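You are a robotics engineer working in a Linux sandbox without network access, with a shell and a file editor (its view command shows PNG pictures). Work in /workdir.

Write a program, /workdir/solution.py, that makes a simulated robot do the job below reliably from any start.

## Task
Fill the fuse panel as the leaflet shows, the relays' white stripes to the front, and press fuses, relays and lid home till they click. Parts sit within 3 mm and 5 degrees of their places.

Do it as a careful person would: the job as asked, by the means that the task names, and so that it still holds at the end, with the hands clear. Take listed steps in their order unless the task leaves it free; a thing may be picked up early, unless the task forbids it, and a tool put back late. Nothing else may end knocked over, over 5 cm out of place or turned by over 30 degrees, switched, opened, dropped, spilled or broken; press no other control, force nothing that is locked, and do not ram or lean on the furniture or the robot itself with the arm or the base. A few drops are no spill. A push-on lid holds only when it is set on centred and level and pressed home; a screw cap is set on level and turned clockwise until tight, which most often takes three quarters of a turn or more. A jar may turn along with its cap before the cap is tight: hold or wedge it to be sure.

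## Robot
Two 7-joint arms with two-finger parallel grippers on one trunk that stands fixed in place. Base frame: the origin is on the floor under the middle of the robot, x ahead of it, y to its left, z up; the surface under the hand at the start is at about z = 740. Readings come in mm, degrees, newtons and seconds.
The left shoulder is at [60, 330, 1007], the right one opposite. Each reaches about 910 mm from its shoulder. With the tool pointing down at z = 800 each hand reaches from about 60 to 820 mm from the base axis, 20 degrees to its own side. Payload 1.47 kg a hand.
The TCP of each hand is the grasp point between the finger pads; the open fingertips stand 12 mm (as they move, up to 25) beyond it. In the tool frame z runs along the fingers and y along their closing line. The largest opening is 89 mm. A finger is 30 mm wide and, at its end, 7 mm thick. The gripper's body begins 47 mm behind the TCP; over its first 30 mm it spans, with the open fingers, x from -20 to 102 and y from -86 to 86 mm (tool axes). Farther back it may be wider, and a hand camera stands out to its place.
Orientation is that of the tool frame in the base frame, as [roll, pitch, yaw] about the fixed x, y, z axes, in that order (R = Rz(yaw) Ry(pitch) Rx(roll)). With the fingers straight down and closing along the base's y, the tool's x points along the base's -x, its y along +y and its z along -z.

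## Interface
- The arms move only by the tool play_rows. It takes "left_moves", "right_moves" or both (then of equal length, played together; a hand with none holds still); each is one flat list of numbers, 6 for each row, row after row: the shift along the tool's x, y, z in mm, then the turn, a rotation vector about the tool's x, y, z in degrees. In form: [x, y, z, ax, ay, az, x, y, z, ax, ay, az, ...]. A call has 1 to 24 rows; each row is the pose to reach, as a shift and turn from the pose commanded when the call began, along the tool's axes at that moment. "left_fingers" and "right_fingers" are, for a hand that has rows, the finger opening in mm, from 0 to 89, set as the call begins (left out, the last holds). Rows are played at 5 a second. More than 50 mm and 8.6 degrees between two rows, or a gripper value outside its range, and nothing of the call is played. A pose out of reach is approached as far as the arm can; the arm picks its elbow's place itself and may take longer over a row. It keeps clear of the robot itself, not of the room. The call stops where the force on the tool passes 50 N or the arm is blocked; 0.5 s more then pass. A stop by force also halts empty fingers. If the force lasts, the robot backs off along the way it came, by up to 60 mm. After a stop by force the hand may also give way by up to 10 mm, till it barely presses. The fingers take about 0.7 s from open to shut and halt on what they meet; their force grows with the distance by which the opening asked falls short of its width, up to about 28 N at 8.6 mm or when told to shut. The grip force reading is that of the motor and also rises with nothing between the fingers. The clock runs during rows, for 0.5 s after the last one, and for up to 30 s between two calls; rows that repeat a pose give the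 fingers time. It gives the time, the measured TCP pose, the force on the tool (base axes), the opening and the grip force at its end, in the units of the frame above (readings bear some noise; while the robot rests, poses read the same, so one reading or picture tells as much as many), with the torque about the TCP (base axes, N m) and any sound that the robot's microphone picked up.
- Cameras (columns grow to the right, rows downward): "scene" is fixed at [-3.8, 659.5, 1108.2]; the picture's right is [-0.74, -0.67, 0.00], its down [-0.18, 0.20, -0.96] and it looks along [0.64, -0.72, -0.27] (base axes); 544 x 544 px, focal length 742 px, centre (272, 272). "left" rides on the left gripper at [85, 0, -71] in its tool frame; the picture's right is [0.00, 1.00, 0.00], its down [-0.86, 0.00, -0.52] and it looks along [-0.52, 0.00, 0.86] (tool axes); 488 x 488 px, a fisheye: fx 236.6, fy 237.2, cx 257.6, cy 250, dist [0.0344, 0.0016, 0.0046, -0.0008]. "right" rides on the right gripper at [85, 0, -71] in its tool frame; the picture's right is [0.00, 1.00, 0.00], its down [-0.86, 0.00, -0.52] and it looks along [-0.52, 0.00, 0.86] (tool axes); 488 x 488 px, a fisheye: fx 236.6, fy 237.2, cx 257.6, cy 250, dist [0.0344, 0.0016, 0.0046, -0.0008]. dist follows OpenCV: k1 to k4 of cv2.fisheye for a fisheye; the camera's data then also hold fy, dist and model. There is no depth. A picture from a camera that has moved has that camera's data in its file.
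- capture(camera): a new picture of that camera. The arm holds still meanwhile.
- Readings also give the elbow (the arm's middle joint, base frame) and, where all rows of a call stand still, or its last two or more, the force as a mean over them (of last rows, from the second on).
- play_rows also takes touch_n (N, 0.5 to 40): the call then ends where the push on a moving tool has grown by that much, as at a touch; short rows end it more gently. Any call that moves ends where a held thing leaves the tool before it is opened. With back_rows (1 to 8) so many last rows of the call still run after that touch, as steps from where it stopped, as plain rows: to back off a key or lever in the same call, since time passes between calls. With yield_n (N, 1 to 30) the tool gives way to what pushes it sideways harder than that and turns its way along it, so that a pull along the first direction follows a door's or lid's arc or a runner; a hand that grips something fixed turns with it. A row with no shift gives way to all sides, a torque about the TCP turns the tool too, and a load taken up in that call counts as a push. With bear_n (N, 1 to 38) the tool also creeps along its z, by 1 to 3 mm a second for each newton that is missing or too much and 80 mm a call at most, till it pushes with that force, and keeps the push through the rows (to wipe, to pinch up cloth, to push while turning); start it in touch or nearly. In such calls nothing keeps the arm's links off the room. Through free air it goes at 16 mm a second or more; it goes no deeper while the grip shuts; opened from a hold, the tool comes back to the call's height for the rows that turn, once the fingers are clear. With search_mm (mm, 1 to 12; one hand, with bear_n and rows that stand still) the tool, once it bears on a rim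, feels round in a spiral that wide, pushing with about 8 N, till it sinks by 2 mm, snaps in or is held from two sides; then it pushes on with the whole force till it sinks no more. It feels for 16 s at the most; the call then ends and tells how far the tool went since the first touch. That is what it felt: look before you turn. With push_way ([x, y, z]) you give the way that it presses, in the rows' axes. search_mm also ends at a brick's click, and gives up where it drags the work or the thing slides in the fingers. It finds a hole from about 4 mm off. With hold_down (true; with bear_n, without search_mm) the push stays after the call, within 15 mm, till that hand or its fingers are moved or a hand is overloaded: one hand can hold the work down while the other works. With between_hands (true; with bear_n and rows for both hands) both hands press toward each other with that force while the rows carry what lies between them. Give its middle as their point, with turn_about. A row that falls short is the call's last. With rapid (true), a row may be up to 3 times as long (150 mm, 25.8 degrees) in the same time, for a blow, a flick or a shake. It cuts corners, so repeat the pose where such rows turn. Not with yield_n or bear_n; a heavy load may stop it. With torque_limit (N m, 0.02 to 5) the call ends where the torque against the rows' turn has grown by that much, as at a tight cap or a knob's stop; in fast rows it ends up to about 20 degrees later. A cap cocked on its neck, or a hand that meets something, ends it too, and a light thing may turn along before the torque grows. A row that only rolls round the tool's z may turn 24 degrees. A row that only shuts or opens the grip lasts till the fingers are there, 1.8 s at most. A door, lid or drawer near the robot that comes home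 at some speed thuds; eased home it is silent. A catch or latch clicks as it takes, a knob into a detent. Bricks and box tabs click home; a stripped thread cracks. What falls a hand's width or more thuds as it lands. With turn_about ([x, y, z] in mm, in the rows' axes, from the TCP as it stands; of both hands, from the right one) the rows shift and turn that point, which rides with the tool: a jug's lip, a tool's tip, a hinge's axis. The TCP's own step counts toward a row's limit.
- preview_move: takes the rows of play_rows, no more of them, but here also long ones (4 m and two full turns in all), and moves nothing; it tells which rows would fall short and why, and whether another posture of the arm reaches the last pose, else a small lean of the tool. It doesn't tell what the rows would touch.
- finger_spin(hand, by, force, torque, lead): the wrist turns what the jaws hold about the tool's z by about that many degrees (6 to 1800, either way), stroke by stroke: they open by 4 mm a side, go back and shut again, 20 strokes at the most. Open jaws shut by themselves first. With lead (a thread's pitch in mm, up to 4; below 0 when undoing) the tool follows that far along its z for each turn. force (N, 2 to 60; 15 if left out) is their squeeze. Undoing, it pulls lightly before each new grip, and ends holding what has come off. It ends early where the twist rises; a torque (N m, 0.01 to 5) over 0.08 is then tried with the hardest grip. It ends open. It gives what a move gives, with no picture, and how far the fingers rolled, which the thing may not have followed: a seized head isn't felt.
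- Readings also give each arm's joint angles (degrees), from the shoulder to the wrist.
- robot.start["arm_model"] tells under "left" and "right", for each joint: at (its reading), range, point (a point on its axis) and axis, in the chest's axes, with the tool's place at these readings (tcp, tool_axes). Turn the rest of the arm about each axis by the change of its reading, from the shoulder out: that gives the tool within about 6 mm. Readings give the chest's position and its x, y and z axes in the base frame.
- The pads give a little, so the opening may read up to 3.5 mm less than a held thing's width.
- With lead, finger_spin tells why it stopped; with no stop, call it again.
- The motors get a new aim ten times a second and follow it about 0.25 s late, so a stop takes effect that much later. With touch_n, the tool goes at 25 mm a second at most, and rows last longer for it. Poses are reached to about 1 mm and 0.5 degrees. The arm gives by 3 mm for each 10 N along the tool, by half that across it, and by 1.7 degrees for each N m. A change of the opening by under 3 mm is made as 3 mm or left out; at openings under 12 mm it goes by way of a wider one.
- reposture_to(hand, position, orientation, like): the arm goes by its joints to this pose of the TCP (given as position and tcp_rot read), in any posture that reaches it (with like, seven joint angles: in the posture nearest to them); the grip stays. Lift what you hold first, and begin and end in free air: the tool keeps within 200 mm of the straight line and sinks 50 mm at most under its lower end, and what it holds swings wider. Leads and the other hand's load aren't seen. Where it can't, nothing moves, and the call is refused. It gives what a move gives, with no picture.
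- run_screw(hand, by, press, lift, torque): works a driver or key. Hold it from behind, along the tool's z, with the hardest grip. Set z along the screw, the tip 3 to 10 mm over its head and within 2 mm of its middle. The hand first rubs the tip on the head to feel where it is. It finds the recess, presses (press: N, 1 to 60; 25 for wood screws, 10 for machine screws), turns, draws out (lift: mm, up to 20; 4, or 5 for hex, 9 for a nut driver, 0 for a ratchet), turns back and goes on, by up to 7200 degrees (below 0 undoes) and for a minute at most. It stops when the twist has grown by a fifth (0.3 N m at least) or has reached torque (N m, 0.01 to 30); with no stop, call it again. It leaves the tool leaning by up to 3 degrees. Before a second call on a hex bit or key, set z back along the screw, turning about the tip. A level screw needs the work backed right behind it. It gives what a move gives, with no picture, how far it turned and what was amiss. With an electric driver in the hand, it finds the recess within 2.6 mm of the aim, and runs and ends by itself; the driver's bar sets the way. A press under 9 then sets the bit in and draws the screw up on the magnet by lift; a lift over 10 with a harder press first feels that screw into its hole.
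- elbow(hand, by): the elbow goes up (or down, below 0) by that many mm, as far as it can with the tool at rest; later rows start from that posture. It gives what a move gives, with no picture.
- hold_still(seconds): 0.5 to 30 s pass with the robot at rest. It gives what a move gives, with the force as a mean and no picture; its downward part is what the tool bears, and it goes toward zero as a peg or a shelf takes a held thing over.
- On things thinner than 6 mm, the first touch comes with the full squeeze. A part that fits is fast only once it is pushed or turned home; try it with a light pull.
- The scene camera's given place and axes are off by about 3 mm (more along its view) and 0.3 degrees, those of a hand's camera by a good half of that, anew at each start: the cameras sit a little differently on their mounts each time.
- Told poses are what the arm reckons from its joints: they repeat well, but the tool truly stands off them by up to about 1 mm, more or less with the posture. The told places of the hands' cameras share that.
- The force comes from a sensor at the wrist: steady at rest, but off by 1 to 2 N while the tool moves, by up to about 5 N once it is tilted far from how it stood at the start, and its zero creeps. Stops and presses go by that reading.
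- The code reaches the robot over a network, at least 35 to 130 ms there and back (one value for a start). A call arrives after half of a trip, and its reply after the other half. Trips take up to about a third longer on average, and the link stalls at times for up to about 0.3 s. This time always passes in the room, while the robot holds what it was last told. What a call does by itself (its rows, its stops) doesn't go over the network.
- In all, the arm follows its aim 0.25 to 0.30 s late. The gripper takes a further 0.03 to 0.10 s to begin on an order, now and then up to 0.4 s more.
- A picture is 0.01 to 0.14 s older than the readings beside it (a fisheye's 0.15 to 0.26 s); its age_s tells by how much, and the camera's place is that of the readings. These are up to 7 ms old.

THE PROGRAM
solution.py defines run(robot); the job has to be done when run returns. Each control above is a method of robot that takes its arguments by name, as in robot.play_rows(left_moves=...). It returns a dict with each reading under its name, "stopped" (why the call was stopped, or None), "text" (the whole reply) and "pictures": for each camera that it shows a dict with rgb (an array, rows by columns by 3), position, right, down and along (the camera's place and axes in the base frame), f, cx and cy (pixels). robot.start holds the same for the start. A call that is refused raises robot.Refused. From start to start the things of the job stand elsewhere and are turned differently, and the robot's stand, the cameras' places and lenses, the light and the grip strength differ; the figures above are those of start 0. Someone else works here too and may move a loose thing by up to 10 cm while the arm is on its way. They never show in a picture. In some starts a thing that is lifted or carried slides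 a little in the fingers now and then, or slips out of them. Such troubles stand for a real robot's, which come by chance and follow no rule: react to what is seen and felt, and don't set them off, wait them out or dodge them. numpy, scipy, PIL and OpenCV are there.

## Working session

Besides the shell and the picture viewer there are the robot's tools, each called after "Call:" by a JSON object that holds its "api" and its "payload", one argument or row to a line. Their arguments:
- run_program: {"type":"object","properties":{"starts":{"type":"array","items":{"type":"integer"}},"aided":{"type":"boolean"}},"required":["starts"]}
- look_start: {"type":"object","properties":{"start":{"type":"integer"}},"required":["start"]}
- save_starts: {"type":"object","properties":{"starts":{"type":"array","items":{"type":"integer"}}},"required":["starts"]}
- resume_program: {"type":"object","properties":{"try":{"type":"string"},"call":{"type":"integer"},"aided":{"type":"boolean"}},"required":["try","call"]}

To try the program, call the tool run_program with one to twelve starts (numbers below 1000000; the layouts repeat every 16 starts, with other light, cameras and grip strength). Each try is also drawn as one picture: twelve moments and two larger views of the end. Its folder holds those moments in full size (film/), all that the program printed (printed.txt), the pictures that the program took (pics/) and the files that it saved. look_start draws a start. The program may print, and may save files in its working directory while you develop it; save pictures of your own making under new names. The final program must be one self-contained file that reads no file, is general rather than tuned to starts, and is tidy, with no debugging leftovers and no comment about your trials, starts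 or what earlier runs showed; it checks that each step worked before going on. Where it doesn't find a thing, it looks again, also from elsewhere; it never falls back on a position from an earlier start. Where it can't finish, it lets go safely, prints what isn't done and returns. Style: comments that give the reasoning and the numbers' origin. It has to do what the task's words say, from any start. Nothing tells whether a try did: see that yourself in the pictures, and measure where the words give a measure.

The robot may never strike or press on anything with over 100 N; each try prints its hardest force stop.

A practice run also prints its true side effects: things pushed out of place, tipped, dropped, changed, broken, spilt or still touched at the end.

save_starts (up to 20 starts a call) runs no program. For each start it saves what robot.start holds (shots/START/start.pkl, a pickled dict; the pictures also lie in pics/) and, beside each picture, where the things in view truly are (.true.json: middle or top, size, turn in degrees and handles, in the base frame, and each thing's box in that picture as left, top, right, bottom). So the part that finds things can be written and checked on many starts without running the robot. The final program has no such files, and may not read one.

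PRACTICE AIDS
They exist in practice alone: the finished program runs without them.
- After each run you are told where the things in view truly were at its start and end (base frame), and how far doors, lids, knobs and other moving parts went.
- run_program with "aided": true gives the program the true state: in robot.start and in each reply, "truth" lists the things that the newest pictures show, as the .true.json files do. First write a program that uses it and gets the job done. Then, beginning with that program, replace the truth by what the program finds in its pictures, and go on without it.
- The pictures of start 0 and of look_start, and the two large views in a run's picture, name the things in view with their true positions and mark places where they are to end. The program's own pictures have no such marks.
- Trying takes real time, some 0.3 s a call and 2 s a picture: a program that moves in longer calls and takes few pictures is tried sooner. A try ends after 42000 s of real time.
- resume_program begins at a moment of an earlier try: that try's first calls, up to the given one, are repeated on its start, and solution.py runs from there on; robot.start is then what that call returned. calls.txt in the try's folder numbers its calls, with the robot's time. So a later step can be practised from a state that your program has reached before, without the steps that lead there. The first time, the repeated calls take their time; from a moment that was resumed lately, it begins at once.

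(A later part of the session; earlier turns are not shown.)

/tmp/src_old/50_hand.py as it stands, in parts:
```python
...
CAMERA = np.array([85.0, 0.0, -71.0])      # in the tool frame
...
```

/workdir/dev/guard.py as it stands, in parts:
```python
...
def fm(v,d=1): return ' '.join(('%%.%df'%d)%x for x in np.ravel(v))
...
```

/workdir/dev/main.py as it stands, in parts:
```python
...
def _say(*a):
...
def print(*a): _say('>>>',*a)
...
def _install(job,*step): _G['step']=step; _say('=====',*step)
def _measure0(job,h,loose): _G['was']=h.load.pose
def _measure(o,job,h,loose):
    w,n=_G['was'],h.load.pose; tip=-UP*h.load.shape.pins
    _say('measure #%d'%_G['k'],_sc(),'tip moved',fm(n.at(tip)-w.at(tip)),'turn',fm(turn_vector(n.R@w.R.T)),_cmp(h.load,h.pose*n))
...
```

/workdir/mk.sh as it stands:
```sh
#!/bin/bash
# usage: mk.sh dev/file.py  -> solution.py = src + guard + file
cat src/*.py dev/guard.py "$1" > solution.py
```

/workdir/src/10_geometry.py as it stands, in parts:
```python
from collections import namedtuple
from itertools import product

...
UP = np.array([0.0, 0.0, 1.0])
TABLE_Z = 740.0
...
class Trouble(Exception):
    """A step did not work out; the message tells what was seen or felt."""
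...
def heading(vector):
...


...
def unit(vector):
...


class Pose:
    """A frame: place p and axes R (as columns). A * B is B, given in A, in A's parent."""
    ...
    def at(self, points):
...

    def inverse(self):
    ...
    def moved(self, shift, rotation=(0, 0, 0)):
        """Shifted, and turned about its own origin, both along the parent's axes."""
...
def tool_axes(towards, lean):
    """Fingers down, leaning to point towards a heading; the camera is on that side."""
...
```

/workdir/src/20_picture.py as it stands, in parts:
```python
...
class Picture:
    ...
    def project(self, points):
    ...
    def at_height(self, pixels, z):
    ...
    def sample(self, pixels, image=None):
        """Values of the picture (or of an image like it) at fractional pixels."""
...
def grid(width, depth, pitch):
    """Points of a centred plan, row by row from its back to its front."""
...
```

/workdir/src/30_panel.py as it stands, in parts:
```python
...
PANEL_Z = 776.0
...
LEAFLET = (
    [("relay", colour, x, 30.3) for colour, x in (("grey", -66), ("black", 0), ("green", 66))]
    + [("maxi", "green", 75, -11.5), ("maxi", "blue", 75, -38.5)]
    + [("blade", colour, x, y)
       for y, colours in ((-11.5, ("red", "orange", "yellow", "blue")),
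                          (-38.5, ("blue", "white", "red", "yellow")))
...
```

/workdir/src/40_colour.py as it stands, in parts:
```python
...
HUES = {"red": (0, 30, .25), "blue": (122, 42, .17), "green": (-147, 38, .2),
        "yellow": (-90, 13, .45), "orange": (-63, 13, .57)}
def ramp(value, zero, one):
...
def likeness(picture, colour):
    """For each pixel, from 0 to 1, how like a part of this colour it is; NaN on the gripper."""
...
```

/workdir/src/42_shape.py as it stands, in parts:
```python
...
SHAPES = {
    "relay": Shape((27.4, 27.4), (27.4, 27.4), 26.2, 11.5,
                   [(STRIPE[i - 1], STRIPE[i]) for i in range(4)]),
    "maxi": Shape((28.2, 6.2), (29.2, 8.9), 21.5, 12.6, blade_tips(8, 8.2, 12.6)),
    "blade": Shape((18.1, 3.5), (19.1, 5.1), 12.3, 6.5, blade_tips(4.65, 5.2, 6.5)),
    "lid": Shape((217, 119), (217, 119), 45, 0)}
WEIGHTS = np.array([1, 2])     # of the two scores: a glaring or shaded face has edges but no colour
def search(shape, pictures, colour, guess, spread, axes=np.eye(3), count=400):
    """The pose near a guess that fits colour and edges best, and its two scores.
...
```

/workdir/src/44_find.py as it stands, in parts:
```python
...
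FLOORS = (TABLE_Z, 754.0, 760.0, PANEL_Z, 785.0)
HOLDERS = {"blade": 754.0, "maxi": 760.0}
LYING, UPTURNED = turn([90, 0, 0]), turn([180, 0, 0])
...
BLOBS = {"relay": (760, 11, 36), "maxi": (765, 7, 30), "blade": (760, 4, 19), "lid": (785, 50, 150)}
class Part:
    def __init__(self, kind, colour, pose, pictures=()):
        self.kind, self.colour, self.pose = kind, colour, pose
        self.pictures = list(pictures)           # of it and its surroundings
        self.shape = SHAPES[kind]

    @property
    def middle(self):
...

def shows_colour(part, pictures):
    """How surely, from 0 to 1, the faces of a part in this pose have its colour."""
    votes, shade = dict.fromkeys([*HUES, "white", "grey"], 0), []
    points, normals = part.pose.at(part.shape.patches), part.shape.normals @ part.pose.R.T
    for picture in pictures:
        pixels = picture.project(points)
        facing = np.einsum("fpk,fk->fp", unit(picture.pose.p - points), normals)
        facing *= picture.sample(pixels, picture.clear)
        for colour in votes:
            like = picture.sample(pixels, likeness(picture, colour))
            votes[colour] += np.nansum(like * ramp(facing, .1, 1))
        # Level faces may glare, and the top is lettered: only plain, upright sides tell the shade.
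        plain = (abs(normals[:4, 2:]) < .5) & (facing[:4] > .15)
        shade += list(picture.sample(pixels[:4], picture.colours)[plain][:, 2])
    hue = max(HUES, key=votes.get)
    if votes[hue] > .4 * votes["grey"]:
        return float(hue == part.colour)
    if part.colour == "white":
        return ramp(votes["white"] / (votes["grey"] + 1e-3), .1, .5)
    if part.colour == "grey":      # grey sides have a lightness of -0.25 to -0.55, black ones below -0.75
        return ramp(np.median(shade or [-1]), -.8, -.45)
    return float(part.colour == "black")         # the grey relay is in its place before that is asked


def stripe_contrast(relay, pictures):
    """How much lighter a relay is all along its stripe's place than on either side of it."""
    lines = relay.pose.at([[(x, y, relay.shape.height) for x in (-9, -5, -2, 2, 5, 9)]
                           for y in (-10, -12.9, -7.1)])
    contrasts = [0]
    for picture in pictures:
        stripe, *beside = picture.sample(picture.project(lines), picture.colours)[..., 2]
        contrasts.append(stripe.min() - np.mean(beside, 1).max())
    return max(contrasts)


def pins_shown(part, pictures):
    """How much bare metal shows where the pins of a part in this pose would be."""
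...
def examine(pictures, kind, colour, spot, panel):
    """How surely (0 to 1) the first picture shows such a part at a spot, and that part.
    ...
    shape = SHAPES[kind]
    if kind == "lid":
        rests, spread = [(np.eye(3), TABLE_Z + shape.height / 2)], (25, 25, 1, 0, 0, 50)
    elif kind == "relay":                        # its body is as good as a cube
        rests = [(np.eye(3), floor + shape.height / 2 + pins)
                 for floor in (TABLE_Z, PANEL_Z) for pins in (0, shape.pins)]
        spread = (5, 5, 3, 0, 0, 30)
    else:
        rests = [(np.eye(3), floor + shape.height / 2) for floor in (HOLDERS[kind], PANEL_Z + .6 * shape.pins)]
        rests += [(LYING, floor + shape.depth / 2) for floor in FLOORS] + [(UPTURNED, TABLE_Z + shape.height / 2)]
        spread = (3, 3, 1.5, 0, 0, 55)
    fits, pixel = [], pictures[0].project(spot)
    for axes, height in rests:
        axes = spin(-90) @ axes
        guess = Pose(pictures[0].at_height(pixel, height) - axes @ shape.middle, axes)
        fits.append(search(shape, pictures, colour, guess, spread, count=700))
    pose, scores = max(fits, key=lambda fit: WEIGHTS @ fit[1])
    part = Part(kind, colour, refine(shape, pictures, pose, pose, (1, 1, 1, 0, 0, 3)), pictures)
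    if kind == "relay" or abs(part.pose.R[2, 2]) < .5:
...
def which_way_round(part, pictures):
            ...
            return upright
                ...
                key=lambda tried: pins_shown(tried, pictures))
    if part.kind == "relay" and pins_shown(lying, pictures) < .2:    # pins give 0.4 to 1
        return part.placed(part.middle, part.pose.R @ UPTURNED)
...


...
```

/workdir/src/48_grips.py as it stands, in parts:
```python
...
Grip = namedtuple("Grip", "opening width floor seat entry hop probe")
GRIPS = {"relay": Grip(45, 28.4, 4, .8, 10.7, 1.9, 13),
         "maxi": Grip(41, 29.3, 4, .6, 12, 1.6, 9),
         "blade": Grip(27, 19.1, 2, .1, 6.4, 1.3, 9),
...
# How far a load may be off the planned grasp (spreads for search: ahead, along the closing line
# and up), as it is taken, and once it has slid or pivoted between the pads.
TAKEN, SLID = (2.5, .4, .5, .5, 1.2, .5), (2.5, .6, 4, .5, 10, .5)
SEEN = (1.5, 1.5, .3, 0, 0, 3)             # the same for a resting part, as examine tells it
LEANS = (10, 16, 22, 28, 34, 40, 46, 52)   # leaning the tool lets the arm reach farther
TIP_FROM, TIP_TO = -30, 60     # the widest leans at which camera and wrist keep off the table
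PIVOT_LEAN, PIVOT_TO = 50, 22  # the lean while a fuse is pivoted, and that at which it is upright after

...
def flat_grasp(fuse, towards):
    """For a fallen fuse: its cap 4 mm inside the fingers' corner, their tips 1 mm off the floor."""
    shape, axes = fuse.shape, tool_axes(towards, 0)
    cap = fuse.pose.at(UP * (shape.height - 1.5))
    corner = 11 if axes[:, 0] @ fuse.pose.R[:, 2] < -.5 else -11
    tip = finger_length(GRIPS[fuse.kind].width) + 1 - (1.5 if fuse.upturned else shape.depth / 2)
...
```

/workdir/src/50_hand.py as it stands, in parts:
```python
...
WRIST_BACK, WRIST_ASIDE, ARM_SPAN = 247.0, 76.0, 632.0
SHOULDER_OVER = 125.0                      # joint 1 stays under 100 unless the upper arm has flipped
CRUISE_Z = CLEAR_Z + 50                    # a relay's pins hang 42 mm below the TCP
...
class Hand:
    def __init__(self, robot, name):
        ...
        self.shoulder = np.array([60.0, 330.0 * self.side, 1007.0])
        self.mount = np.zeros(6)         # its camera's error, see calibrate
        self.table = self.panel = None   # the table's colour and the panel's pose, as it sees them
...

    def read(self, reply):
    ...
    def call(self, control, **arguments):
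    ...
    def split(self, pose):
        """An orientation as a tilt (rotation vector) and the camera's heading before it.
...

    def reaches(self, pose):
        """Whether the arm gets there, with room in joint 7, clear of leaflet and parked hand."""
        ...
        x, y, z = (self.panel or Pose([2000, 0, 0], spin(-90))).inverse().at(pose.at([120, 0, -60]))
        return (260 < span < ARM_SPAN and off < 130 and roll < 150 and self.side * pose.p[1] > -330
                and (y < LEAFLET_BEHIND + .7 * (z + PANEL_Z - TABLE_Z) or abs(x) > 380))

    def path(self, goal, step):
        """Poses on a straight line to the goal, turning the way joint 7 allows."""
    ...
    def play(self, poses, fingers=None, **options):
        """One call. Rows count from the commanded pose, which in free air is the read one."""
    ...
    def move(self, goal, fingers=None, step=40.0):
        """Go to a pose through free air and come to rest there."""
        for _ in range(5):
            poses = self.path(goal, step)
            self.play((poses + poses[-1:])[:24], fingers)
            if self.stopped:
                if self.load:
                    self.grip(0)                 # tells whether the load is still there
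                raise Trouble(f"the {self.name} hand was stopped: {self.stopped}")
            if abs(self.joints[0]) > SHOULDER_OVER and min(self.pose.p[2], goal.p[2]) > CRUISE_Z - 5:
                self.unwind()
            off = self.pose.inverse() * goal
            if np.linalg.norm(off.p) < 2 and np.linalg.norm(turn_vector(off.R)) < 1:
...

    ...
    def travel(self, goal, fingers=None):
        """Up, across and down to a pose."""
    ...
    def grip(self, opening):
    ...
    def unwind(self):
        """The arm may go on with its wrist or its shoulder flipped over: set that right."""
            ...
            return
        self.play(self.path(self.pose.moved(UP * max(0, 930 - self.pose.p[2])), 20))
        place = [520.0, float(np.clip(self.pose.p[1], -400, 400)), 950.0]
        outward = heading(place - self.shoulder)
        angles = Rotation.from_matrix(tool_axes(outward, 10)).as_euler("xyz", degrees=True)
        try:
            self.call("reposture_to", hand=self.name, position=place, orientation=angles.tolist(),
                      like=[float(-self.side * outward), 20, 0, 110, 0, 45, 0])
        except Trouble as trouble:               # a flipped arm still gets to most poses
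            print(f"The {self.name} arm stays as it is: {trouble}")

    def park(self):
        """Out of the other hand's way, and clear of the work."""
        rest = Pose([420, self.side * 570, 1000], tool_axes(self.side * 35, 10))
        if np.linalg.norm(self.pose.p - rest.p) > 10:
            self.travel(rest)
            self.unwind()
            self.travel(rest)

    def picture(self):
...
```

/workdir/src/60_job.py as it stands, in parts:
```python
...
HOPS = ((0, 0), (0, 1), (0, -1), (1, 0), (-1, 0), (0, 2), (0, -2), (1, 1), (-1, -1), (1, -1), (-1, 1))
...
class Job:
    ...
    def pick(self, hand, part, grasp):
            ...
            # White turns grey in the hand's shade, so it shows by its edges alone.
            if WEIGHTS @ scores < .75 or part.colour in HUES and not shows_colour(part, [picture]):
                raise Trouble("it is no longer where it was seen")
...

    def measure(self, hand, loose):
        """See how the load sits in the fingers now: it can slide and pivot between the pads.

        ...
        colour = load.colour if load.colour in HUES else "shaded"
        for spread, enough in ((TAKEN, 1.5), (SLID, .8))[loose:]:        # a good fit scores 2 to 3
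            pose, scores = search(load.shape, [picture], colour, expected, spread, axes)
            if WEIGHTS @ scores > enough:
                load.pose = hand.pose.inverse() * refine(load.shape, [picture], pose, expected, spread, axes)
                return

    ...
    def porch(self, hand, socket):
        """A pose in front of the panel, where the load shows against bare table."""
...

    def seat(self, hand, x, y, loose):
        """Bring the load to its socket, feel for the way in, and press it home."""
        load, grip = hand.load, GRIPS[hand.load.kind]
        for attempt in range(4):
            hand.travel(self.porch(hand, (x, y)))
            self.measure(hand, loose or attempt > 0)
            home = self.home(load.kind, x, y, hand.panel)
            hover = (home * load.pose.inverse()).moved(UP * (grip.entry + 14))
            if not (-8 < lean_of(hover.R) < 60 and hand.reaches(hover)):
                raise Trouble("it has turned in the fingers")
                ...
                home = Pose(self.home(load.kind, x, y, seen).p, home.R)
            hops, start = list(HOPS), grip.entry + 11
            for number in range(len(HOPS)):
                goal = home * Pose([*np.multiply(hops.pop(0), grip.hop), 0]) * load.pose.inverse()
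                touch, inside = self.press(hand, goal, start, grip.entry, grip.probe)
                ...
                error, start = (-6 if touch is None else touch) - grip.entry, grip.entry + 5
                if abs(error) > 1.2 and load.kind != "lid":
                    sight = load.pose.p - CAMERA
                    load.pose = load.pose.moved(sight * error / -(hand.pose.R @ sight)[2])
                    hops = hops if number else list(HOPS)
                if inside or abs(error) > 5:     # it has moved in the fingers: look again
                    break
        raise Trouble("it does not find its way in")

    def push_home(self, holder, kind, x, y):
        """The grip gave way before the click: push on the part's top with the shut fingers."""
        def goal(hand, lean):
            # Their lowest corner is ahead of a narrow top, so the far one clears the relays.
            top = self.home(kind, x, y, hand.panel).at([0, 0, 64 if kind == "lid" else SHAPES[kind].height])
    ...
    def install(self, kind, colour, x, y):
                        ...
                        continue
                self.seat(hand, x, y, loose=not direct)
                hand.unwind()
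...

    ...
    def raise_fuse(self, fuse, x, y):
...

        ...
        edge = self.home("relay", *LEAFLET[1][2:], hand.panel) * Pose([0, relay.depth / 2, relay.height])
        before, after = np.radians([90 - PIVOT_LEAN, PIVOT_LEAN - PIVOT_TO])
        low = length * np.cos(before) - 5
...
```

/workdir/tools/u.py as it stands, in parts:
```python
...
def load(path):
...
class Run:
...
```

```bash
cd /workdir && cp -r src /tmp/src_035 && python3 - <<'EOF'
import re
def sub(path, old, new):
    s=open(path).read(); assert s.count(old)==1,(path,old,s.count(old)); open(path,'w').write(s.replace(old,new))
F='src/44_find.py'
s=open(F).read()
a=s.index('def shows_colour'); b=s.index('def stripe_contrast')
s=s[:a]+'''def colour_share(part, pictures, colour):
    """How much of the faces of a part in this pose has a colour, from 0 to 1."""
    points, normals = part.pose.at(part.shape.patches), part.shape.normals @ part.pose.R.T
    total, weights = 0, 1e-3
    for picture in pictures:
        pixels = picture.project(points)
        facing = np.einsum("fpk,fk->fp", unit(picture.pose.p - points), normals)
        weight = ramp(facing * picture.sample(pixels, picture.clear), .1, 1)
        total += np.nansum(weight * picture.sample(pixels, likeness(picture, colour)))
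        weights += weight.sum()
    return total / weights


def shows_colour(part, pictures):
    """How surely, from 0 to 1, a part in this pose has its colour."""
    shares = {colour: colour_share(part, pictures, colour) for colour in (*HUES, "white", "grey")}
    hue = max(HUES, key=shares.get)
    if shares[hue] > .4 * shares["grey"]:
        return float(hue == part.colour)
    if part.colour == "white":
        return ramp(shares["white"] / (shares["grey"] + 1e-3), .1, .5)
    if part.colour == "grey":
        # Glare and lettering only ever lighten, so the darkest view of the upper face tells:
        # grey has -0.05 or more, black under -0.3. But pins on top cast shadows.
        face = part.middle + UP * part.shape.height / 2 + grid(18, 18, 1.5)
        shade = min(np.percentile(picture.sample(picture.project(face), picture.colours)[..., 2],
                                  50 if part.upturned else 15) for picture in pictures)
        return ramp(shade, -.33, -.1)
    return float(part.colour == "black")         # the grey relay is home before that is asked


'''+s[b:]
open(F,'w').write(s)
sub(F,'''    shape = SHAPES[kind]
    if kind == "lid":''','''    shape, pixel = SHAPES[kind], pictures[0].project(spot)
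    if kind == "lid":''')
sub(F,'''        rests = [(np.eye(3), floor + shape.height / 2) for floor in (HOLDERS[kind], PANEL_Z + .6 * shape.pins)]
        rests += [(LYING, floor + shape.depth / 2) for floor in FLOORS] + [(UPTURNED, TABLE_Z + shape.height / 2)]
        spread = (3, 3, 1.5, 0, 0, 55)
    fits, pixel = [], pictures[0].project(spot)
''','''        rests = ([(np.eye(3), HOLDERS[kind] + shape.height / 2)]
                 + [(LYING, floor + shape.depth / 2) for floor in FLOORS]
                 + [(UPTURNED, floor + shape.height / 2) for floor in (TABLE_Z, PANEL_Z)])
        spread = (3, 3, 1.5, 0, 0, 55)
        half_in = PANEL_Z + .6 * shape.pins + shape.height / 2       # only a socket holds it so
        x, y, _ = panel.inverse().at(pictures[0].at_height(pixel, half_in))
        if any(np.hypot(x - socket[2], y - socket[3]) < 8 for socket in LEAFLET):
            rests.append((np.eye(3), half_in))
    fits = []
''')
sub(F,'''pins_shown(lying, pictures) < .2:    # pins give 0.4 to 1''','''pins_shown(lying, pictures) < .38:    # pins give 0.55 or more''')
G='src/48_grips.py'
sub(G,'''Grip(45, 28.4, 4, .8, 10.7, 1.9, 13)''','''Grip(45, 28.4, 4, .8, 10.7, 1.9, 16)''')
sub(G,'''Grip(41, 29.3, 4, .6, 12, 1.6, 9)''','''Grip(41, 29.3, 4, .6, 12, 1.6, 15)''')
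sub(G,'''# and up), as it is taken, and once it has slid or pivoted between the pads.
TAKEN, SLID = (2.5, .4, .5, .5, 1.2, .5), (2.5, .6, 4, .5, 10, .5)
''','''# and up): as it is taken, once it has pivoted between the pads, and once it has slid too.
TAKEN, PIVOTED, SLID = DOUBTS = ((2.5, .4, .5, .5, 1.2, .5), (1.5, .6, .7, .5, 10, .5),
                                 (2.5, .6, 4, .5, 10, .5))
''')
sub(G,'''PIVOT_LEAN, PIVOT_TO = 50, 22  # the lean while a fuse is pivoted, and that at which it is upright after''',
'''# Leans: while a fuse is pivoted; that at which it would be upright as its blades reach the edge
# that turns it; and that at which it is upright once they have slid off that edge.
PIVOT_LEAN, PIVOT_EDGE, PIVOT_TO = 50, 22, 10''')
sub(G,'''    corner = 11 if axes[:, 0] @ fuse.pose.R[:, 2] < -.5 else -11''','''    corner = 10 if axes[:, 0] @ fuse.pose.R[:, 2] < -.5 else -10''')
sub(G,'its cap 4 mm inside','its cap 5 mm inside')
H='src/50_hand.py'
sub(H,'def reaches(self, pose):','def reaches(self, pose, slack=0):')
sub(H,'''(260 < span < ARM_SPAN and off < 130 and roll < 150 and self.side * pose.p[1] > -330''',
'''(260 < span < ARM_SPAN + slack and off < 130 and roll < 150 and self.side * pose.p[1] > -330 - slack''')
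sub(H,'''        for _ in range(5):
            poses = self.path(goal, step)
            self.play((poses + poses[-1:])[:24], fingers)
            if self.stopped:
                if self.load:
                    self.grip(0)                 # tells whether the load is still there
                raise Trouble(f"the {self.name} hand was stopped: {self.stopped}")
            if abs(self.joints[0]) > SHOULDER_OVER and min(self.pose.p[2], goal.p[2]) > CRUISE_Z - 5:
                self.unwind()
''','''        may_unwind = goal.p[2] > CRUISE_Z - 5
        for _ in range(5):
            poses = self.path(goal, step)
            self.play((poses + poses[-1:])[:24], fingers)
            if self.stopped:
                trouble = Trouble(f"the {self.name} hand was stopped: {self.stopped}")
                if self.load:
                    self.grip(0)                 # tells whether the load is still there
                raise trouble
            if may_unwind and abs(self.joints[0]) > SHOULDER_OVER and self.pose.p[2] > CRUISE_Z - 5:
                self.unwind()
                may_unwind = False
''')
sub(H,'''        self.play(self.path(self.pose.moved(UP * max(0, 930 - self.pose.p[2])), 20))
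        place = [520.0, float(np.clip(self.pose.p[1], -400, 400)), 950.0]
        outward = heading(place - self.shoulder)
        angles = Rotation.from_matrix(tool_axes(outward, 10)).as_euler("xyz", degrees=True)
        try:
            self.call("reposture_to", hand=self.name, position=place, orientation=angles.tolist(),
                      like=[float(-self.side * outward), 20, 0, 110, 0, 45, 0])
        except Trouble as trouble:               # a flipped arm still gets to most poses
            print(f"The {self.name} arm stays as it is: {trouble}")

    def park(self):
        """Out of the other hand's way, and clear of the work."""
        rest = Pose([420, self.side * 570, 1000], tool_axes(self.side * 35, 10))
        if np.linalg.norm(self.pose.p - rest.p) > 10:
            self.travel(rest)
            self.unwind()
            self.travel(rest)
''','''        # Out at its own side the arm has most room for it. If refused even there, it goes on as it is.
        for start in (self.pose.moved(UP * max(0, 930 - self.pose.p[2])), self.rest):
            self.play(self.path(start, 30)[:24])
            place = [520.0, float(np.clip(self.pose.p[1], -400, 400)), 950.0]
            outward = heading(place - self.shoulder)
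            angles = Rotation.from_matrix(tool_axes(outward, 10)).as_euler("xyz", degrees=True)
            with suppress(Trouble):
                return self.call("reposture_to", hand=self.name, position=place, orientation=angles.tolist(),
                                 like=[float(-self.side * outward), 20, 0, 110, 0, 45, 0])

    def park(self):
        """Out of the other hand's way, and clear of the work."""
        if np.linalg.norm(self.pose.p - self.rest.p) > 10:
            self.travel(self.rest)
            self.unwind()
            self.travel(self.rest)
''')
sub(H,'''        self.mount = np.zeros(6) ''','''        self.rest = Pose([420, self.side * 570, 1000], tool_axes(self.side * 35, 10))
        self.mount = np.zeros(6) ''')
sub('src/10_geometry.py','from itertools','from contextlib import suppress\nfrom itertools')
J='src/60_job.py'
sub(J,'''            if WEIGHTS @ scores < .75 or part.colour in HUES and not shows_colour(part, [picture]):''',
'''            faded = part.colour in HUES and colour_share(part, [picture], part.colour) < .1
            if WEIGHTS @ scores < .75 or faded:''')
sub(J,'def measure(self, hand, loose):','def measure(self, hand, doubt):')
sub(J,'''        for spread, enough in ((TAKEN, 1.5), (SLID, .8))[loose:]:        # a good fit scores 2 to 3
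            pose, scores = search(load.shape, [picture], colour, expected, spread, axes)
            if WEIGHTS @ scores > enough:
''','''        for spread in DOUBTS[DOUBTS.index(doubt):]:
            pose, scores = search(load.shape, [picture], colour, expected, spread, axes)
            if WEIGHTS @ scores > (.8 if spread is SLID else 1.5):       # a good fit scores 2 to 3
''')
sub(J,'def seat(self, hand, x, y, loose):','def seat(self, hand, x, y, doubt):')
sub(J,'''        for attempt in range(4):
            hand.travel(self.porch(hand, (x, y)))
            self.measure(hand, loose or attempt > 0)
''','''        for presses in (4, 7, len(HOPS), len(HOPS)):
            hand.travel(self.porch(hand, (x, y)))
            self.measure(hand, doubt)
''')
sub(J,'hand.reaches(hover)):','hand.reaches(hover, slack=12)):')
sub(J,'''            hops, start = list(HOPS), grip.entry + 11
            for number in range(len(HOPS)):
''','''            hops, start, doubt = list(HOPS), grip.entry + 11, PIVOTED
            for number in range(presses):
''')
sub(J,'''                if abs(error) > 1.2 and load.kind != "lid":
                    sight = load.pose.p - CAMERA
                    load.pose = load.pose.moved(sight * error / -(hand.pose.R @ sight)[2])
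                    hops = hops if number else list(HOPS)
                if inside or abs(error) > 5:     # it has moved in the fingers: look again
                    break
''','''                if inside or abs(error) > 5:     # it has moved in the fingers: look again
                    doubt = SLID
                    break
                if abs(error) > 1.2 and load.kind != "lid":
                    sight = load.pose.p - CAMERA
                    load.pose = load.pose.moved(sight * error / -(hand.pose.R @ sight)[2])
                    hops = hops if number else list(HOPS)
''')
sub(J,'self.seat(hand, x, y, loose=not direct)','self.seat(hand, x, y, TAKEN if direct else PIVOTED)')
sub(J,'PIVOT_LEAN - PIVOT_TO])','PIVOT_LEAN - PIVOT_EDGE])')
EOF
sed -i 's/def _measure0(job,h,loose)/def _measure0(job,h,d)/; s/def _measure(o,job,h,loose)/def _measure(o,job,h,d)/' dev/main.py
cat >> dev/main.py <<'EOF'
_call=Hand.call
def _call2(h,control,**k):
    try: _call(h,control,**k)
    except Trouble as t: _say('   refused',control,h.name,str(t)[-50:],'at',fm(h.pose.p,0),'q',fm(h.joints,0)); raise
Hand.call=_call2
EOF
cat > /tmp/ex.py <<'EOF'
exec(open('/workdir/tools/u.py').read())
import re
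# re-run examine on logged picture sets for chosen steps
for n,pat in [a.split(':') for a in sys.argv[1:]]:
    R=Run(n); step=None
    for l in open(R.dir+'/trace.txt'):
        if '=====' in l: step=l.split()[3:5]
        m=re.search(r'examine \[([\d, ]+)\] (\S+) (\S+) .*sure ([\d.]+) at (\S+) (\S+) (\S+)(.*)',l)
        if not m or pat not in ' '.join(step): continue
        P=[R[int(k)] for k in m.group(1).split(',')]; pn=Pose(*P[0].e['panel'])
        sure,part=examine(P,step[0],step[1],np.array([float(m.group(2)),float(m.group(3)),BLOBS[step[0]][0]]),pn)
        print(n[4:],P[0].k,'was',m.group(4),'now %.2f'%sure,part.middle.round(),'up %.0f'%part.pose.R[2,2],m.group(8).split('|')[-1][:50])
EOF
python3 /tmp/ex.py 035_start10:"relay grey" 035_start10:"maxi green" 035_start11:"relay grey" 035_start14:"relay grey"
```

```text
start10 12 was 1.00 now 1.00 [ 540. -194.  754.] up 0  err -1.1 1.7 0.2 yaw 135.0 tilt 90
start10 18 was 0.72 now 1.00 [ 535. -259.  754.] up -0  err -0.2 0.2 -0.3 yaw -111.0 tilt 90
start10 24 was 0.61 now 1.00 [ 534. -189.  753.] up -0  err 0.1 0.1 -0.8 yaw -103.0 tilt 90
start10 27 was 0.00 now 0.00 [ 601. -284.  765.] up 1  err 67.7 -89.4 5.3 yaw -103.0 tilt 90
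start10 30 was 0.00 now 0.00 [ 601. -284.  765.] up 1  err 67.6 -89.3 5.2 yaw -103.0 tilt 90
start10 33 was 0.74 now 1.00 [ 534. -189.  753.] up -0  err -0.1 -0.1 -1.2 yaw -103.0 tilt 90
start10 39 was 0.76 now 0.77 [ 540. -168.  752.] up -1  err 1.4 6.6 -7.1 yaw 77.0 tilt 180
start10 46 was 0.74 now 1.00 [ 568. -120.  753.] up 0  err -0.9 0.7 -0.9 yaw 23.0 tilt 90
start10 52 was 0.67 now 1.00 [ 571. -187.  753.] up -0  err -0.1 -0.5 -0.7 yaw 119.0 tilt 90
start10 55 was 0.00 now 0.00 [ 601. -284.  765.] up 1  err 27.9 -92.3 5.4 yaw 119.0 tilt 90
start10 58 was 0.00 now 0.00 [ 601. -284.  765.] up 1  err 27.7 -92.4 5.1 yaw 119.0 tilt 90
start10 61 was 0.63 now 1.00 [ 571. -187.  753.] up -0  err 0.0 -0.2 -1.4 yaw 119.0 tilt 90
start10 64 was 0.00 now 0.00 [808. -89. 763.] up -0  err 231.9 101.6 -3.5 yaw 119.0 tilt 90
start10 67 was 0.00 now 0.00 [ 737. -127.  752.] up 0  err 163.6 71.2 -1.6 yaw 119.0 tilt 90
start10 71 was 0.00 now 0.00 [739.  66. 764.] up 1  err 165.8 257.5 4.3 yaw 119.0 tilt 90
start10 74 was 0.00 now 0.00 [694.  88. 751.] up -0  err 120.5 274.2 -2.9 yaw 119.0 tilt 90
start10 77 was 0.00 now 0.00 [860. 133. 758.] up -0  err 289.1 319.1 4.1 yaw 119.0 tilt 90
start10 81 was 0.68 now 1.00 [ 571. -187.  753.] up -0  err -0.2 -0.3 -0.8 yaw 119.0 tilt 90
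start10 80 was 0.00 now 0.00 [ 463. -125.  764.] up 1  err -109.8 67.0 4.4 yaw 119.0 tilt 90
start10 89 was 0.68 now 1.00 [ 570. -120.  764.] up 1  err 0.1 0.9 -0.9 yaw 22.0 tilt 0
start10 92 was 0.00 now 0.00 [ 601. -284.  765.] up 1  err 30.7 -163.3 0.3 yaw 22.0 tilt 0
start10 95 was 0.00 now 0.00 [ 601. -284.  765.] up 1  err 30.6 -163.2 0.1 yaw 22.0 tilt 0
start10 98 was 0.69 now 1.00 [ 570. -120.  764.] up 1  err -0.1 0.9 -1.1 yaw 22.0 tilt 0
start10 101 was 0.00 now 0.00 [808. -90. 765.] up -0  err 234.7 30.3 -8.6 yaw 22.0 tilt 0
start10 104 was 0.00 now 0.00 [ 738. -127.  751.] up 0  err 167.3 0.3 -7.3 yaw 22.0 tilt 0
start10 108 was 0.00 now 0.00 [739.  65. 750.] up -0  err 162.8 186.3 -8.6 yaw 22.0 tilt 0
start10 111 was 0.00 now 0.00 [693.  88. 752.] up 0  err 123.1 203.3 -7.3 yaw 22.0 tilt 0
start10 114 was 0.00 now 0.00 [860. 133. 758.] up -0  err 292.0 248.1 -0.8 yaw 22.0 tilt 0
start10 118 was 0.76 now 1.00 [ 570. -120.  763.] up 1  err -0.0 0.9 -1.6 yaw 22.0 tilt 0
start10 136 was 1.00 now 1.00 [703. 238. 769.] up 1  err 0.8 -1.3 -1.1 yaw -52.0 tilt 0
start10 141 was 1.00 now 1.00 [ 553. -136.  745.] up -0  err -0.0 0.7 0.8 yaw -134.0 tilt 90
start10 146 was 0.47 now 1.00 [662. -92. 786.] up -1  yaw -167 tilt 0
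start10 161 was 0.51 now 1.00 [662. -91. 785.] up -1  yaw -167 tilt 0
start10 164 was 0.74 now 1.00 [662. -92. 786.] up -1  yaw -165 tilt 0
start10 174 was 1.00 now 1.00 [ 562. -123.  750.] up -1  err 0.2 1.0 -0.9 yaw -68.0 tilt 180
start10 180 was 1.00 now 1.00 [ 497. -119.  744.] up -0  err -0.3 0.9 0.3 yaw -120.0 tilt 90
start11 12 was 0.85 now 0.06 [ 478. -399.  764.] up 1  err 61.1 -74.1 -1.1 yaw -74.0 tilt 0
start11 17 was 0.00 now 0.00 [ 512. -452.  754.] up 0  err 99.9 -130.3 -4.8 yaw -74.0 tilt 0
start11 20 was 0.75 now 0.75 [ 417. -325.  764.] up 1  err -0.3 0.4 -0.9 yaw -74.0 tilt 0
start11 26 was 1.00 now 1.00 [ 429. -365.  764.] up 1  err -0.7 -0.3 -0.5 yaw 145.0 tilt 0
start14 12 was 0.80 now 0.00 [ 468. -337.  764.] up 1  err -7.9 -141.9 -0.7 yaw -85.0 tilt 0
start14 17 was 1.00 now 1.00 [ 476. -195.  763.] up 1  err -0.4 0.2 -1.3 yaw -85.0 tilt 0
```

```bash
cd /workdir && cat tools/lf.py | head -30; ls *.png /tmp/*.png 2>/dev/null | head -40; ./mk.sh dev/main.py && python3 -m py_compile solution.py && echo ok
```

```text
import json,glob,numpy as np
for i in range(16):
    T={}
    for f in glob.glob(f'/workdir/shots/{i}/**/*.true.json',recursive=True):
        j=json.load(open(f)); j=j if isinstance(j,list) else j.get('things',j)
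        for t in j: T[t['name']]=t
    g=lambda n:(T[n]['centre'][:2],T[n]['yaw']) if n in T else None
    print(i,[g(n) for n in ('leaflet','long fuse holder','short fuse holder','panel lid')],[n for n in T if not any(k in n for k in('fuse','relay','lid','leaflet'))])
/tmp/o.png
ok
```

Call:
{"api": "run_program", "payload": {
  "starts": [100,101,102,103,104,105,106,107],
  "aided": true
}}

```text
start 100: the program ran to its end; ended at 1248 s after 1043 calls; force stops 1, the hardest at 50 N; side effects: none; picture: runs/036_start100/film.png
truly, at the start (base frame, mm): grey relay middle [582.0, -183.0, 759.0], turned -61.0 degrees; black relay middle [468.0, -255.0, 759.0], turned -125.0 degrees; green relay middle [595.0, -285.0, 754.0], turned 146.0 degrees; green maxi fuse middle [754.0, 206.0, 764.0], turned -99.0 degrees; blue maxi fuse middle [764.0, 265.0, 764.0], turned -99.0 degrees; red blade fuse middle [576.0, 199.0, 757.0], turned -58.0 degrees; orange blade fuse middle [563.0, 137.0, 757.0], turned -58.0 degrees; yellow blade fuse middle [625.0, 121.0, 757.0], turned -58.0 degrees; blue blade fuse middle [514.0, 215.0, 757.0], turned -58.0 degrees; blue blade fuse middle [600.0, 160.0, 757.0], turned -58.0 degrees; white blade fuse middle [587.0, 98.0, 757.0], turned -58.0 degrees; red blade fuse middle [539.0, 176.0, 757.0], turned -58.0 degrees; yellow blade fuse middle [552.0, 238.0, 757.0], turned -58.0 degrees; panel lid middle [719.0, -295.0, 772.0], turned -81.0 degrees; long fuse holder middle [569.0, 168.0, 747.0], turned -58.0 degrees
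truly, at the end (base frame, mm): grey relay middle [720.0, 36.0, 784.0], turned -90.0 degrees; black relay middle [720.0, -30.0, 784.0], turned -90.0 degrees; green relay middle [720.0, -96.0, 784.0], turned -90.0 degrees; green maxi fuse middle [678.0, -105.0, 781.0], turned -90.0 degrees; blue maxi fuse middle [651.0, -105.0, 781.0], turned -90.0 degrees; red blade fuse middle [651.0, -15.0, 779.0], turned -90.0 degrees; orange blade fuse middle [678.0, 19.0, 779.0], turned -90.0 degrees; yellow blade fuse middle [678.0, -15.0, 779.0], turned -90.0 degrees; blue blade fuse middle [678.0, -49.0, 779.0], turned -90.0 degrees; blue blade fuse middle [651.0, 53.0, 779.0], turned -90.0 degrees; white blade fuse middle [651.0, 19.0, 779.0], turned -90.0 degrees; red blade fuse middle [678.0, 53.0, 779.0], turned -90.0 degrees; yellow blade fuse middle [651.0, -49.0, 779.0], turned -90.0 degrees; panel lid middle [690.0, -30.0, 796.0], turned -90.0 degrees

start 101: the program ran to its end; ended at 1159 s after 1035 calls; force stops 1, the hardest at 50 N; side effects: none; picture: runs/036_start101/film.png
truly, at the start (base frame, mm): grey relay middle [531.0, -202.0, 759.0], turned -85.0 degrees; black relay middle [650.0, -267.0, 754.0], turned -148.0 degrees; green relay middle [608.0, -202.0, 759.0], turned -89.0 degrees; green maxi fuse middle [818.0, 151.0, 764.0], turned -99.0 degrees; blue maxi fuse middle [828.0, 211.0, 764.0], turned -99.0 degrees; red blade fuse middle [635.0, 230.0, 757.0], turned -75.0 degrees; orange blade fuse middle [605.0, 174.0, 757.0], turned -75.0 degrees; yellow blade fuse middle [659.0, 141.0, 757.0], turned -75.0 degrees; blue blade fuse middle [580.0, 263.0, 757.0], turned -75.0 degrees; blue blade fuse middle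 [647.0, 186.0, 757.0], turned -75.0 degrees; white blade fuse middle [617.0, 130.0, 757.0], turned -75.0 degrees; red blade fuse middle [593.0, 219.0, 757.0], turned -75.0 degrees; yellow blade fuse middle [623.0, 275.0, 757.0], turned -75.0 degrees; panel lid middle [784.0, -288.0, 772.0], turned -72.0 degrees; long fuse holder middle [620.0, 202.0, 747.0], turned -75.0 degrees
truly, at the end (base frame, mm): grey relay middle [720.0, 36.0, 784.0], turned -90.0 degrees; black relay middle [720.0, -30.0, 784.0], turned -91.0 degrees; green relay middle [720.0, -96.0, 785.0], turned -90.0 degrees; green maxi fuse middle [678.0, -105.0, 781.0], turned -90.0 degrees; blue maxi fuse middle [651.0, -105.0, 781.0], turned -90.0 degrees; red blade fuse middle [678.0, 53.0, 779.0], turned -90.0 degrees; orange blade fuse middle [678.0, 19.0, 779.0], turned -90.0 degrees; yellow blade fuse middle [678.0, -15.0, 779.0], turned -90.0 degrees; blue blade fuse middle [651.0, 53.0, 779.0], turned -90.0 degrees; blue blade fuse middle [678.0, -49.0, 779.0], turned -90.0 degrees; white blade fuse middle [651.0, 19.0, 779.0], turned -90.0 degrees; red blade fuse middle [651.0, -15.0, 779.0], turned -90.0 degrees; yellow blade fuse middle [651.0, -49.0, 779.0], turned -90.0 degrees; panel lid middle [690.0, -30.0, 796.0], turned -90.0 degrees

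start 102: the program ran to its end; ended at 1049 s after 913 calls; force stops 0; side effects: none; picture: runs/036_start102/film.png
truly, at the start (base frame, mm): grey relay middle [500.0, -255.0, 759.0], turned -96.0 degrees; black relay middle [547.0, -418.0, 759.0], turned -121.0 degrees; green relay middle [422.0, -202.0, 759.0], turned -57.0 degrees; green maxi fuse middle [797.0, 173.0, 764.0], turned -105.0 degrees; blue maxi fuse middle [812.0, 231.0, 764.0], turned -105.0 degrees; red blade fuse middle [593.0, 216.0, 757.0], turned -59.0 degrees; orange blade fuse middle [579.0, 154.0, 757.0], turned -59.0 degrees; yellow blade fuse middle [640.0, 137.0, 757.0], turned -59.0 degrees; blue blade fuse middle [532.0, 233.0, 757.0], turned -59.0 degrees; blue blade fuse middle [617.0, 176.0, 757.0], turned -59.0 degrees; white blade fuse middle [602.0, 114.0, 757.0], turned -59.0 degrees; red blade fuse middle [555.0, 193.0, 757.0], turned -59.0 degrees; yellow blade fuse middle [570.0, 255.0, 757.0], turned -59.0 degrees; panel lid middle [714.0, -343.0, 772.0], turned -95.0 degrees; long fuse holder middle [586.0, 185.0, 747.0], turned -59.0 degrees
truly, at the end (base frame, mm): grey relay middle [670.0, -14.0, 784.0], turned -90.0 degrees; black relay middle [670.0, -80.0, 784.0], turned -90.0 degrees; green relay middle [670.0, -146.0, 784.0], turned -90.0 degrees; green maxi fuse middle [628.0, -155.0, 781.0], turned -90.0 degrees; blue maxi fuse middle [601.0, -155.0, 781.0], turned -90.0 degrees; red blade fuse middle [628.0, 3.0, 779.0], turned -90.0 degrees; orange blade fuse middle [628.0, -31.0, 779.0], turned -90.0 degrees; yellow blade fuse middle [628.0, -65.0, 779.0], turned -90.0 degrees; blue blade fuse middle [628.0, -99.0,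 779.0], turned -90.0 degrees; blue blade fuse middle [601.0, 3.0, 779.0], turned -90.0 degrees; white blade fuse middle [601.0, -31.0, 779.0], turned -90.0 degrees; red blade fuse middle [601.0, -65.0, 779.0], turned -90.0 degrees; yellow blade fuse middle [601.0, -99.0, 779.0], turned -90.0 degrees; panel lid middle [640.0, -80.0, 796.0], turned -90.0 degrees

start 103: the program ran to its end; ended at 1237 s after 1146 calls; force stops 1, the hardest at 50 N; side effects: none; picture: runs/036_start103/film.png
truly, at the start (base frame, mm): grey relay middle [432.0, -293.0, 759.0], turned -121.0 degrees; black relay middle [473.0, -384.0, 754.0], turned -116.0 degrees; green relay middle [489.0, -201.0, 759.0], turned -79.0 degrees; green maxi fuse middle [644.0, 152.0, 764.0], turned -127.0 degrees; blue maxi fuse middle [680.0, 200.0, 764.0], turned -127.0 degrees; red blade fuse middle [528.0, 258.0, 757.0], turned -104.0 degrees; orange blade fuse middle [474.0, 224.0, 757.0], turned -104.0 degrees; yellow blade fuse middle [505.0, 169.0, 757.0], turned -104.0 degrees; blue blade fuse middle [497.0, 314.0, 757.0], turned -104.0 degrees; blue blade fuse middle [517.0, 213.0, 757.0], turned -104.0 degrees; white blade fuse middle [463.0, 180.0, 757.0], turned -104.0 degrees; red blade fuse middle [486.0, 269.0, 757.0], turned -104.0 degrees; yellow blade fuse middle [540.0, 303.0, 757.0], turned -104.0 degrees; panel lid middle [652.0, -334.0, 772.0], turned -98.0 degrees; long fuse holder middle [501.0, 241.0, 747.0], turned -104.0 degrees; short fuse holder middle [662.0, 176.0, 750.0], turned -127.0 degrees
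truly, at the end (base frame, mm): grey relay middle [670.0, 36.0, 784.0], turned -90.0 degrees; black relay middle [670.0, -30.0, 784.0], turned -90.0 degrees; green relay middle [670.0, -96.0, 784.0], turned -90.0 degrees; green maxi fuse middle [628.0, -105.0, 781.0], turned -90.0 degrees; blue maxi fuse middle [601.0, -105.0, 781.0], turned -90.0 degrees; red blade fuse middle [601.0, -15.0, 779.0], turned -90.0 degrees; orange blade fuse middle [628.0, 19.0, 779.0], turned -90.0 degrees; yellow blade fuse middle [601.0, -49.0, 779.0], turned -90.0 degrees; blue blade fuse middle [628.0, -49.0, 779.0], turned -90.0 degrees; blue blade fuse middle [601.0, 53.0, 779.0], turned -90.0 degrees; white blade fuse middle [601.0, 19.0, 779.0], turned -90.0 degrees; red blade fuse middle [628.0, 53.0, 779.0], turned -90.0 degrees; yellow blade fuse middle [628.0, -15.0, 779.0], turned -90.0 degrees; panel lid middle [640.0, -30.0, 796.0], turned -90.0 degrees; long fuse holder middle [501.0, 241.0, 747.0], turned -104.0 degrees

start 104: the program ran to its end; ended at 1570 s after 1347 calls; force stops 0; side effects: none; picture: runs/036_start104/film.png
truly, at the start (base frame, mm): grey relay middle [517.0, -383.0, 759.0], turned -66.0 degrees; black relay middle [455.0, -486.0, 759.0], turned -122.0 degrees; green relay middle [549.0, -308.0, 759.0], turned -107.0 degrees; green maxi fuse middle [736.0, 68.0, 764.0], turned -76.0 degrees; blue maxi fuse middle [721.0, 126.0, 764.0], turned -76.0 degrees; red blade fuse middle [535.0, 163.0, 757.0], turned -83.0 degrees; orange blade fuse middle [497.0, 112.0, 757.0], turned -83.0 degrees; yellow blade fuse middle [546.0, 72.0, 757.0], turned -83.0 degrees; blue blade fuse middle [485.0, 204.0, 757.0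], turned -83.0 degrees; blue blade fuse middle [541.0, 118.0, 757.0], turned -83.0 degrees; white blade fuse middle [503.0, 67.0, 757.0], turned -83.0 degrees; red blade fuse middle [491.0, 158.0, 757.0], turned -83.0 degrees; yellow blade fuse middle [529.0, 209.0, 757.0], turned -83.0 degrees; panel lid middle [699.0, -419.0, 772.0], turned -119.0 degrees; long fuse holder middle [516.0, 138.0, 747.0], turned -83.0 degrees; short fuse holder middle [728.0, 97.0, 750.0], turned -76.0 degrees
truly, at the end (base frame, mm): grey relay middle [670.0, -64.0, 784.0], turned -90.0 degrees; black relay middle [670.0, -130.0, 784.0], turned -90.0 degrees; green relay middle [670.0, -196.0, 785.0], turned -90.0 degrees; green maxi fuse middle [557.0, -203.0, 744.0], turned -90.0 degrees; blue maxi fuse middle [721.0, 126.0, 764.0], turned -76.0 degrees; red blade fuse middle [535.0, 163.0, 757.0], turned -83.0 degrees; orange blade fuse middle [497.0, 112.0, 757.0], turned -83.0 degrees; yellow blade fuse middle [546.0, 72.0, 757.0], turned -83.0 degrees; blue blade fuse middle [485.0, 204.0, 757.0], turned -83.0 degrees; blue blade fuse middle [541.0, 118.0, 757.0], turned -83.0 degrees; white blade fuse middle [503.0, 67.0, 757.0], turned -83.0 degrees; red blade fuse middle [491.0, 158.0, 757.0], turned -83.0 degrees; yellow blade fuse middle [529.0, 209.0, 757.0], turned -83.0 degrees; panel lid middle [699.0, -419.0, 772.0], turned -119.0 degrees

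start 105: the program ran to its end; ended at 1384 s after 1126 calls; force stops 2, the hardest at 51 N; side effects: none; picture: runs/036_start105/film.png
truly, at the start (base frame, mm): grey relay middle [523.0, -346.0, 754.0], turned 27.0 degrees; black relay middle [608.0, -476.0, 754.0], turned -123.0 degrees; green relay middle [637.0, -342.0, 754.0], turned 85.0 degrees; green maxi fuse middle [742.0, 162.0, 764.0], turned -89.0 degrees; blue maxi fuse middle [740.0, 222.0, 764.0], turned -89.0 degrees; red blade fuse middle [647.0, 152.0, 757.0], turned -121.0 degrees; orange blade fuse middle [585.0, 135.0, 757.0], turned -121.0 degrees; yellow blade fuse middle [599.0, 73.0, 757.0], turned -121.0 degrees; blue blade fuse middle [633.0, 214.0, 757.0], turned -121.0 degrees; blue blade fuse middle [623.0, 112.0, 757.0], turned -121.0 degrees; white blade fuse middle [562.0, 96.0, 757.0], turned -121.0 degrees; red blade fuse middle [609.0, 175.0, 757.0], turned -121.0 degrees; yellow blade fuse middle [671.0, 191.0, 757.0], turned -121.0 degrees; panel lid middle [768.0, -441.0, 772.0], turned -106.0 degrees; long fuse holder middle [616.0, 143.0, 747.0], turned -121.0 degrees; short fuse holder middle [741.0, 192.0, 750.0], turned -89.0 degrees
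truly, at the end (base frame, mm): yellow blade fuse middle [651.0, -149.0, 780.0], turned -90.0 degrees; blue blade fuse middle [651.0, -47.0, 780.0], turned -90.0 degrees; panel lid middle [690.0, -130.0, 796.0], turned -90.0 degrees

start 106: the program ran to its end; ended at 1277 s after 1078 calls; force stops 0; side effects: none; picture: runs/036_start106/film.png
truly, at the start (base frame, mm): grey relay middle [537.0, -191.0, 754.0], turned 135.0 degrees; black relay middle [600.0, -285.0, 759.0], turned -85.0 degrees; green relay middle [463.0, -126.0, 759.0], turned -74.0 degrees; green maxi fuse middle [702.0, 239.0, 764.0], turned -52.0 degrees; blue maxi fuse middle [664.0, 286.0, 764.0], turned -52.0 degrees; red blade fuse middle [571.0, 176.0, 757.0], turned -81.0 degrees; orange blade fuse middle [535.0, 123.0, 757.0], turned -81.0 degrees; yellow blade fuse middle [586.0, 85.0, 757.0], turned -81.0 degrees; blue blade fuse middle [520.0, 214.0, 757.0], turned -81.0 degrees; blue blade fuse middle [578.0, 130.0, 757.0], turned -81.0 degrees; white blade fuse middle [542.0, 78.0, 757.0], turned -81.0 degrees; red blade fuse middle [527.0, 168.0, 757.0], turned -81.0 degrees; yellow blade fuse middle [563.0, 221.0, 757.0], turned -81.0 degrees; panel lid middle [716.0, -285.0, 772.0], turned -77.0 degrees; long fuse holder middle [553.0, 149.0, 747.0], turned -81.0 degrees
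truly, at the end (base frame, mm): grey relay middle [720.0, 36.0, 785.0], turned -90.0 degrees; black relay middle [720.0, -30.0, 784.0], turned -90.0 degrees; green relay middle [720.0, -96.0, 784.0], turned -90.0 degrees; green maxi fuse middle [678.0, -105.0, 781.0], turned -90.0 degrees; blue maxi fuse middle [651.0, -105.0, 781.0], turned -90.0 degrees; red blade fuse middle [651.0, -15.0, 779.0], turned -90.0 degrees; orange blade fuse middle [678.0, 19.0, 779.0], turned -90.0 degrees; yellow blade fuse middle [651.0, -49.0, 780.0], turned -90.0 degrees; blue blade fuse middle [678.0, -49.0, 779.0], turned -90.0 degrees; blue blade fuse middle [651.0, 53.0, 779.0], turned -90.0 degrees; white blade fuse middle [651.0, 19.0, 779.0], turned -90.0 degrees; red blade fuse middle [678.0, 53.0, 779.0], turned -90.0 degrees; yellow blade fuse middle [678.0, -15.0, 779.0], turned -90.0 degrees; panel lid middle [690.0, -30.0, 796.0], turned -90.0 degrees

start 107: the program ran to its end; ended at 945 s after 829 calls; force stops 0; side effects: none; picture: runs/036_start107/film.png
truly, at the start (base frame, mm): grey relay middle [417.0, -325.0, 759.0], turned -74.0 degrees; black relay middle [478.0, -399.0, 759.0], turned -117.0 degrees; green relay middle [507.0, -283.0, 759.0], turned -87.0 degrees; green maxi fuse middle [722.0, 99.0, 764.0], turned -87.0 degrees; blue maxi fuse middle [719.0, 159.0, 764.0], turned -87.0 degrees; red blade fuse middle [494.0, 144.0, 757.0], turned -62.0 degrees; orange blade fuse middle [478.0, 83.0, 757.0], turned -62.0 degrees; yellow blade fuse middle [538.0, 63.0, 757.0], turned -62.0 degrees; blue blade fuse middle [434.0, 164.0, 757.0], turned -62.0 degrees; blue blade fuse middle [516.0, 104.0, 757.0], turned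 -62.0 degrees; white blade fuse middle [500.0, 42.0, 757.0], turned -62.0 degrees; red blade fuse middle [456.0, 123.0, 757.0], turned -62.0 degrees; yellow blade fuse middle [473.0, 185.0, 757.0], turned -62.0 degrees; panel lid middle [692.0, -354.0, 772.0], turned -82.0 degrees; long fuse holder middle [486.0, 114.0, 747.0], turned -62.0 degrees; short fuse holder middle [721.0, 129.0, 750.0], turned -87.0 degrees
truly, at the end (base frame, mm): grey relay middle [324.0, -368.0, 754.0], turned -99.0 degrees; black relay middle [478.0, -399.0, 759.0], turned -117.0 degrees; green relay middle [507.0, -283.0, 759.0], turned -87.0 degrees; green maxi fuse middle [722.0, 99.0, 764.0], turned -87.0 degrees; blue maxi fuse middle [719.0, 159.0, 764.0], turned -87.0 degrees; red blade fuse middle [494.0, 144.0, 757.0], turned -62.0 degrees; orange blade fuse middle [478.0, 83.0, 757.0], turned -62.0 degrees; yellow blade fuse middle [538.0, 63.0, 757.0], turned -62.0 degrees; blue blade fuse middle [434.0, 164.0, 757.0], turned -62.0 degrees; blue blade fuse middle [516.0, 104.0, 757.0], turned -62.0 degrees; white blade fuse middle [500.0, 42.0, 757.0], turned -62.0 degrees; red blade fuse middle [456.0, 123.0, 757.0], turned -62.0 degrees; yellow blade fuse middle [473.0, 185.0, 757.0], turned -62.0 degrees; panel lid middle [692.0, -354.0, 772.0], turned -82.0 degrees
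```

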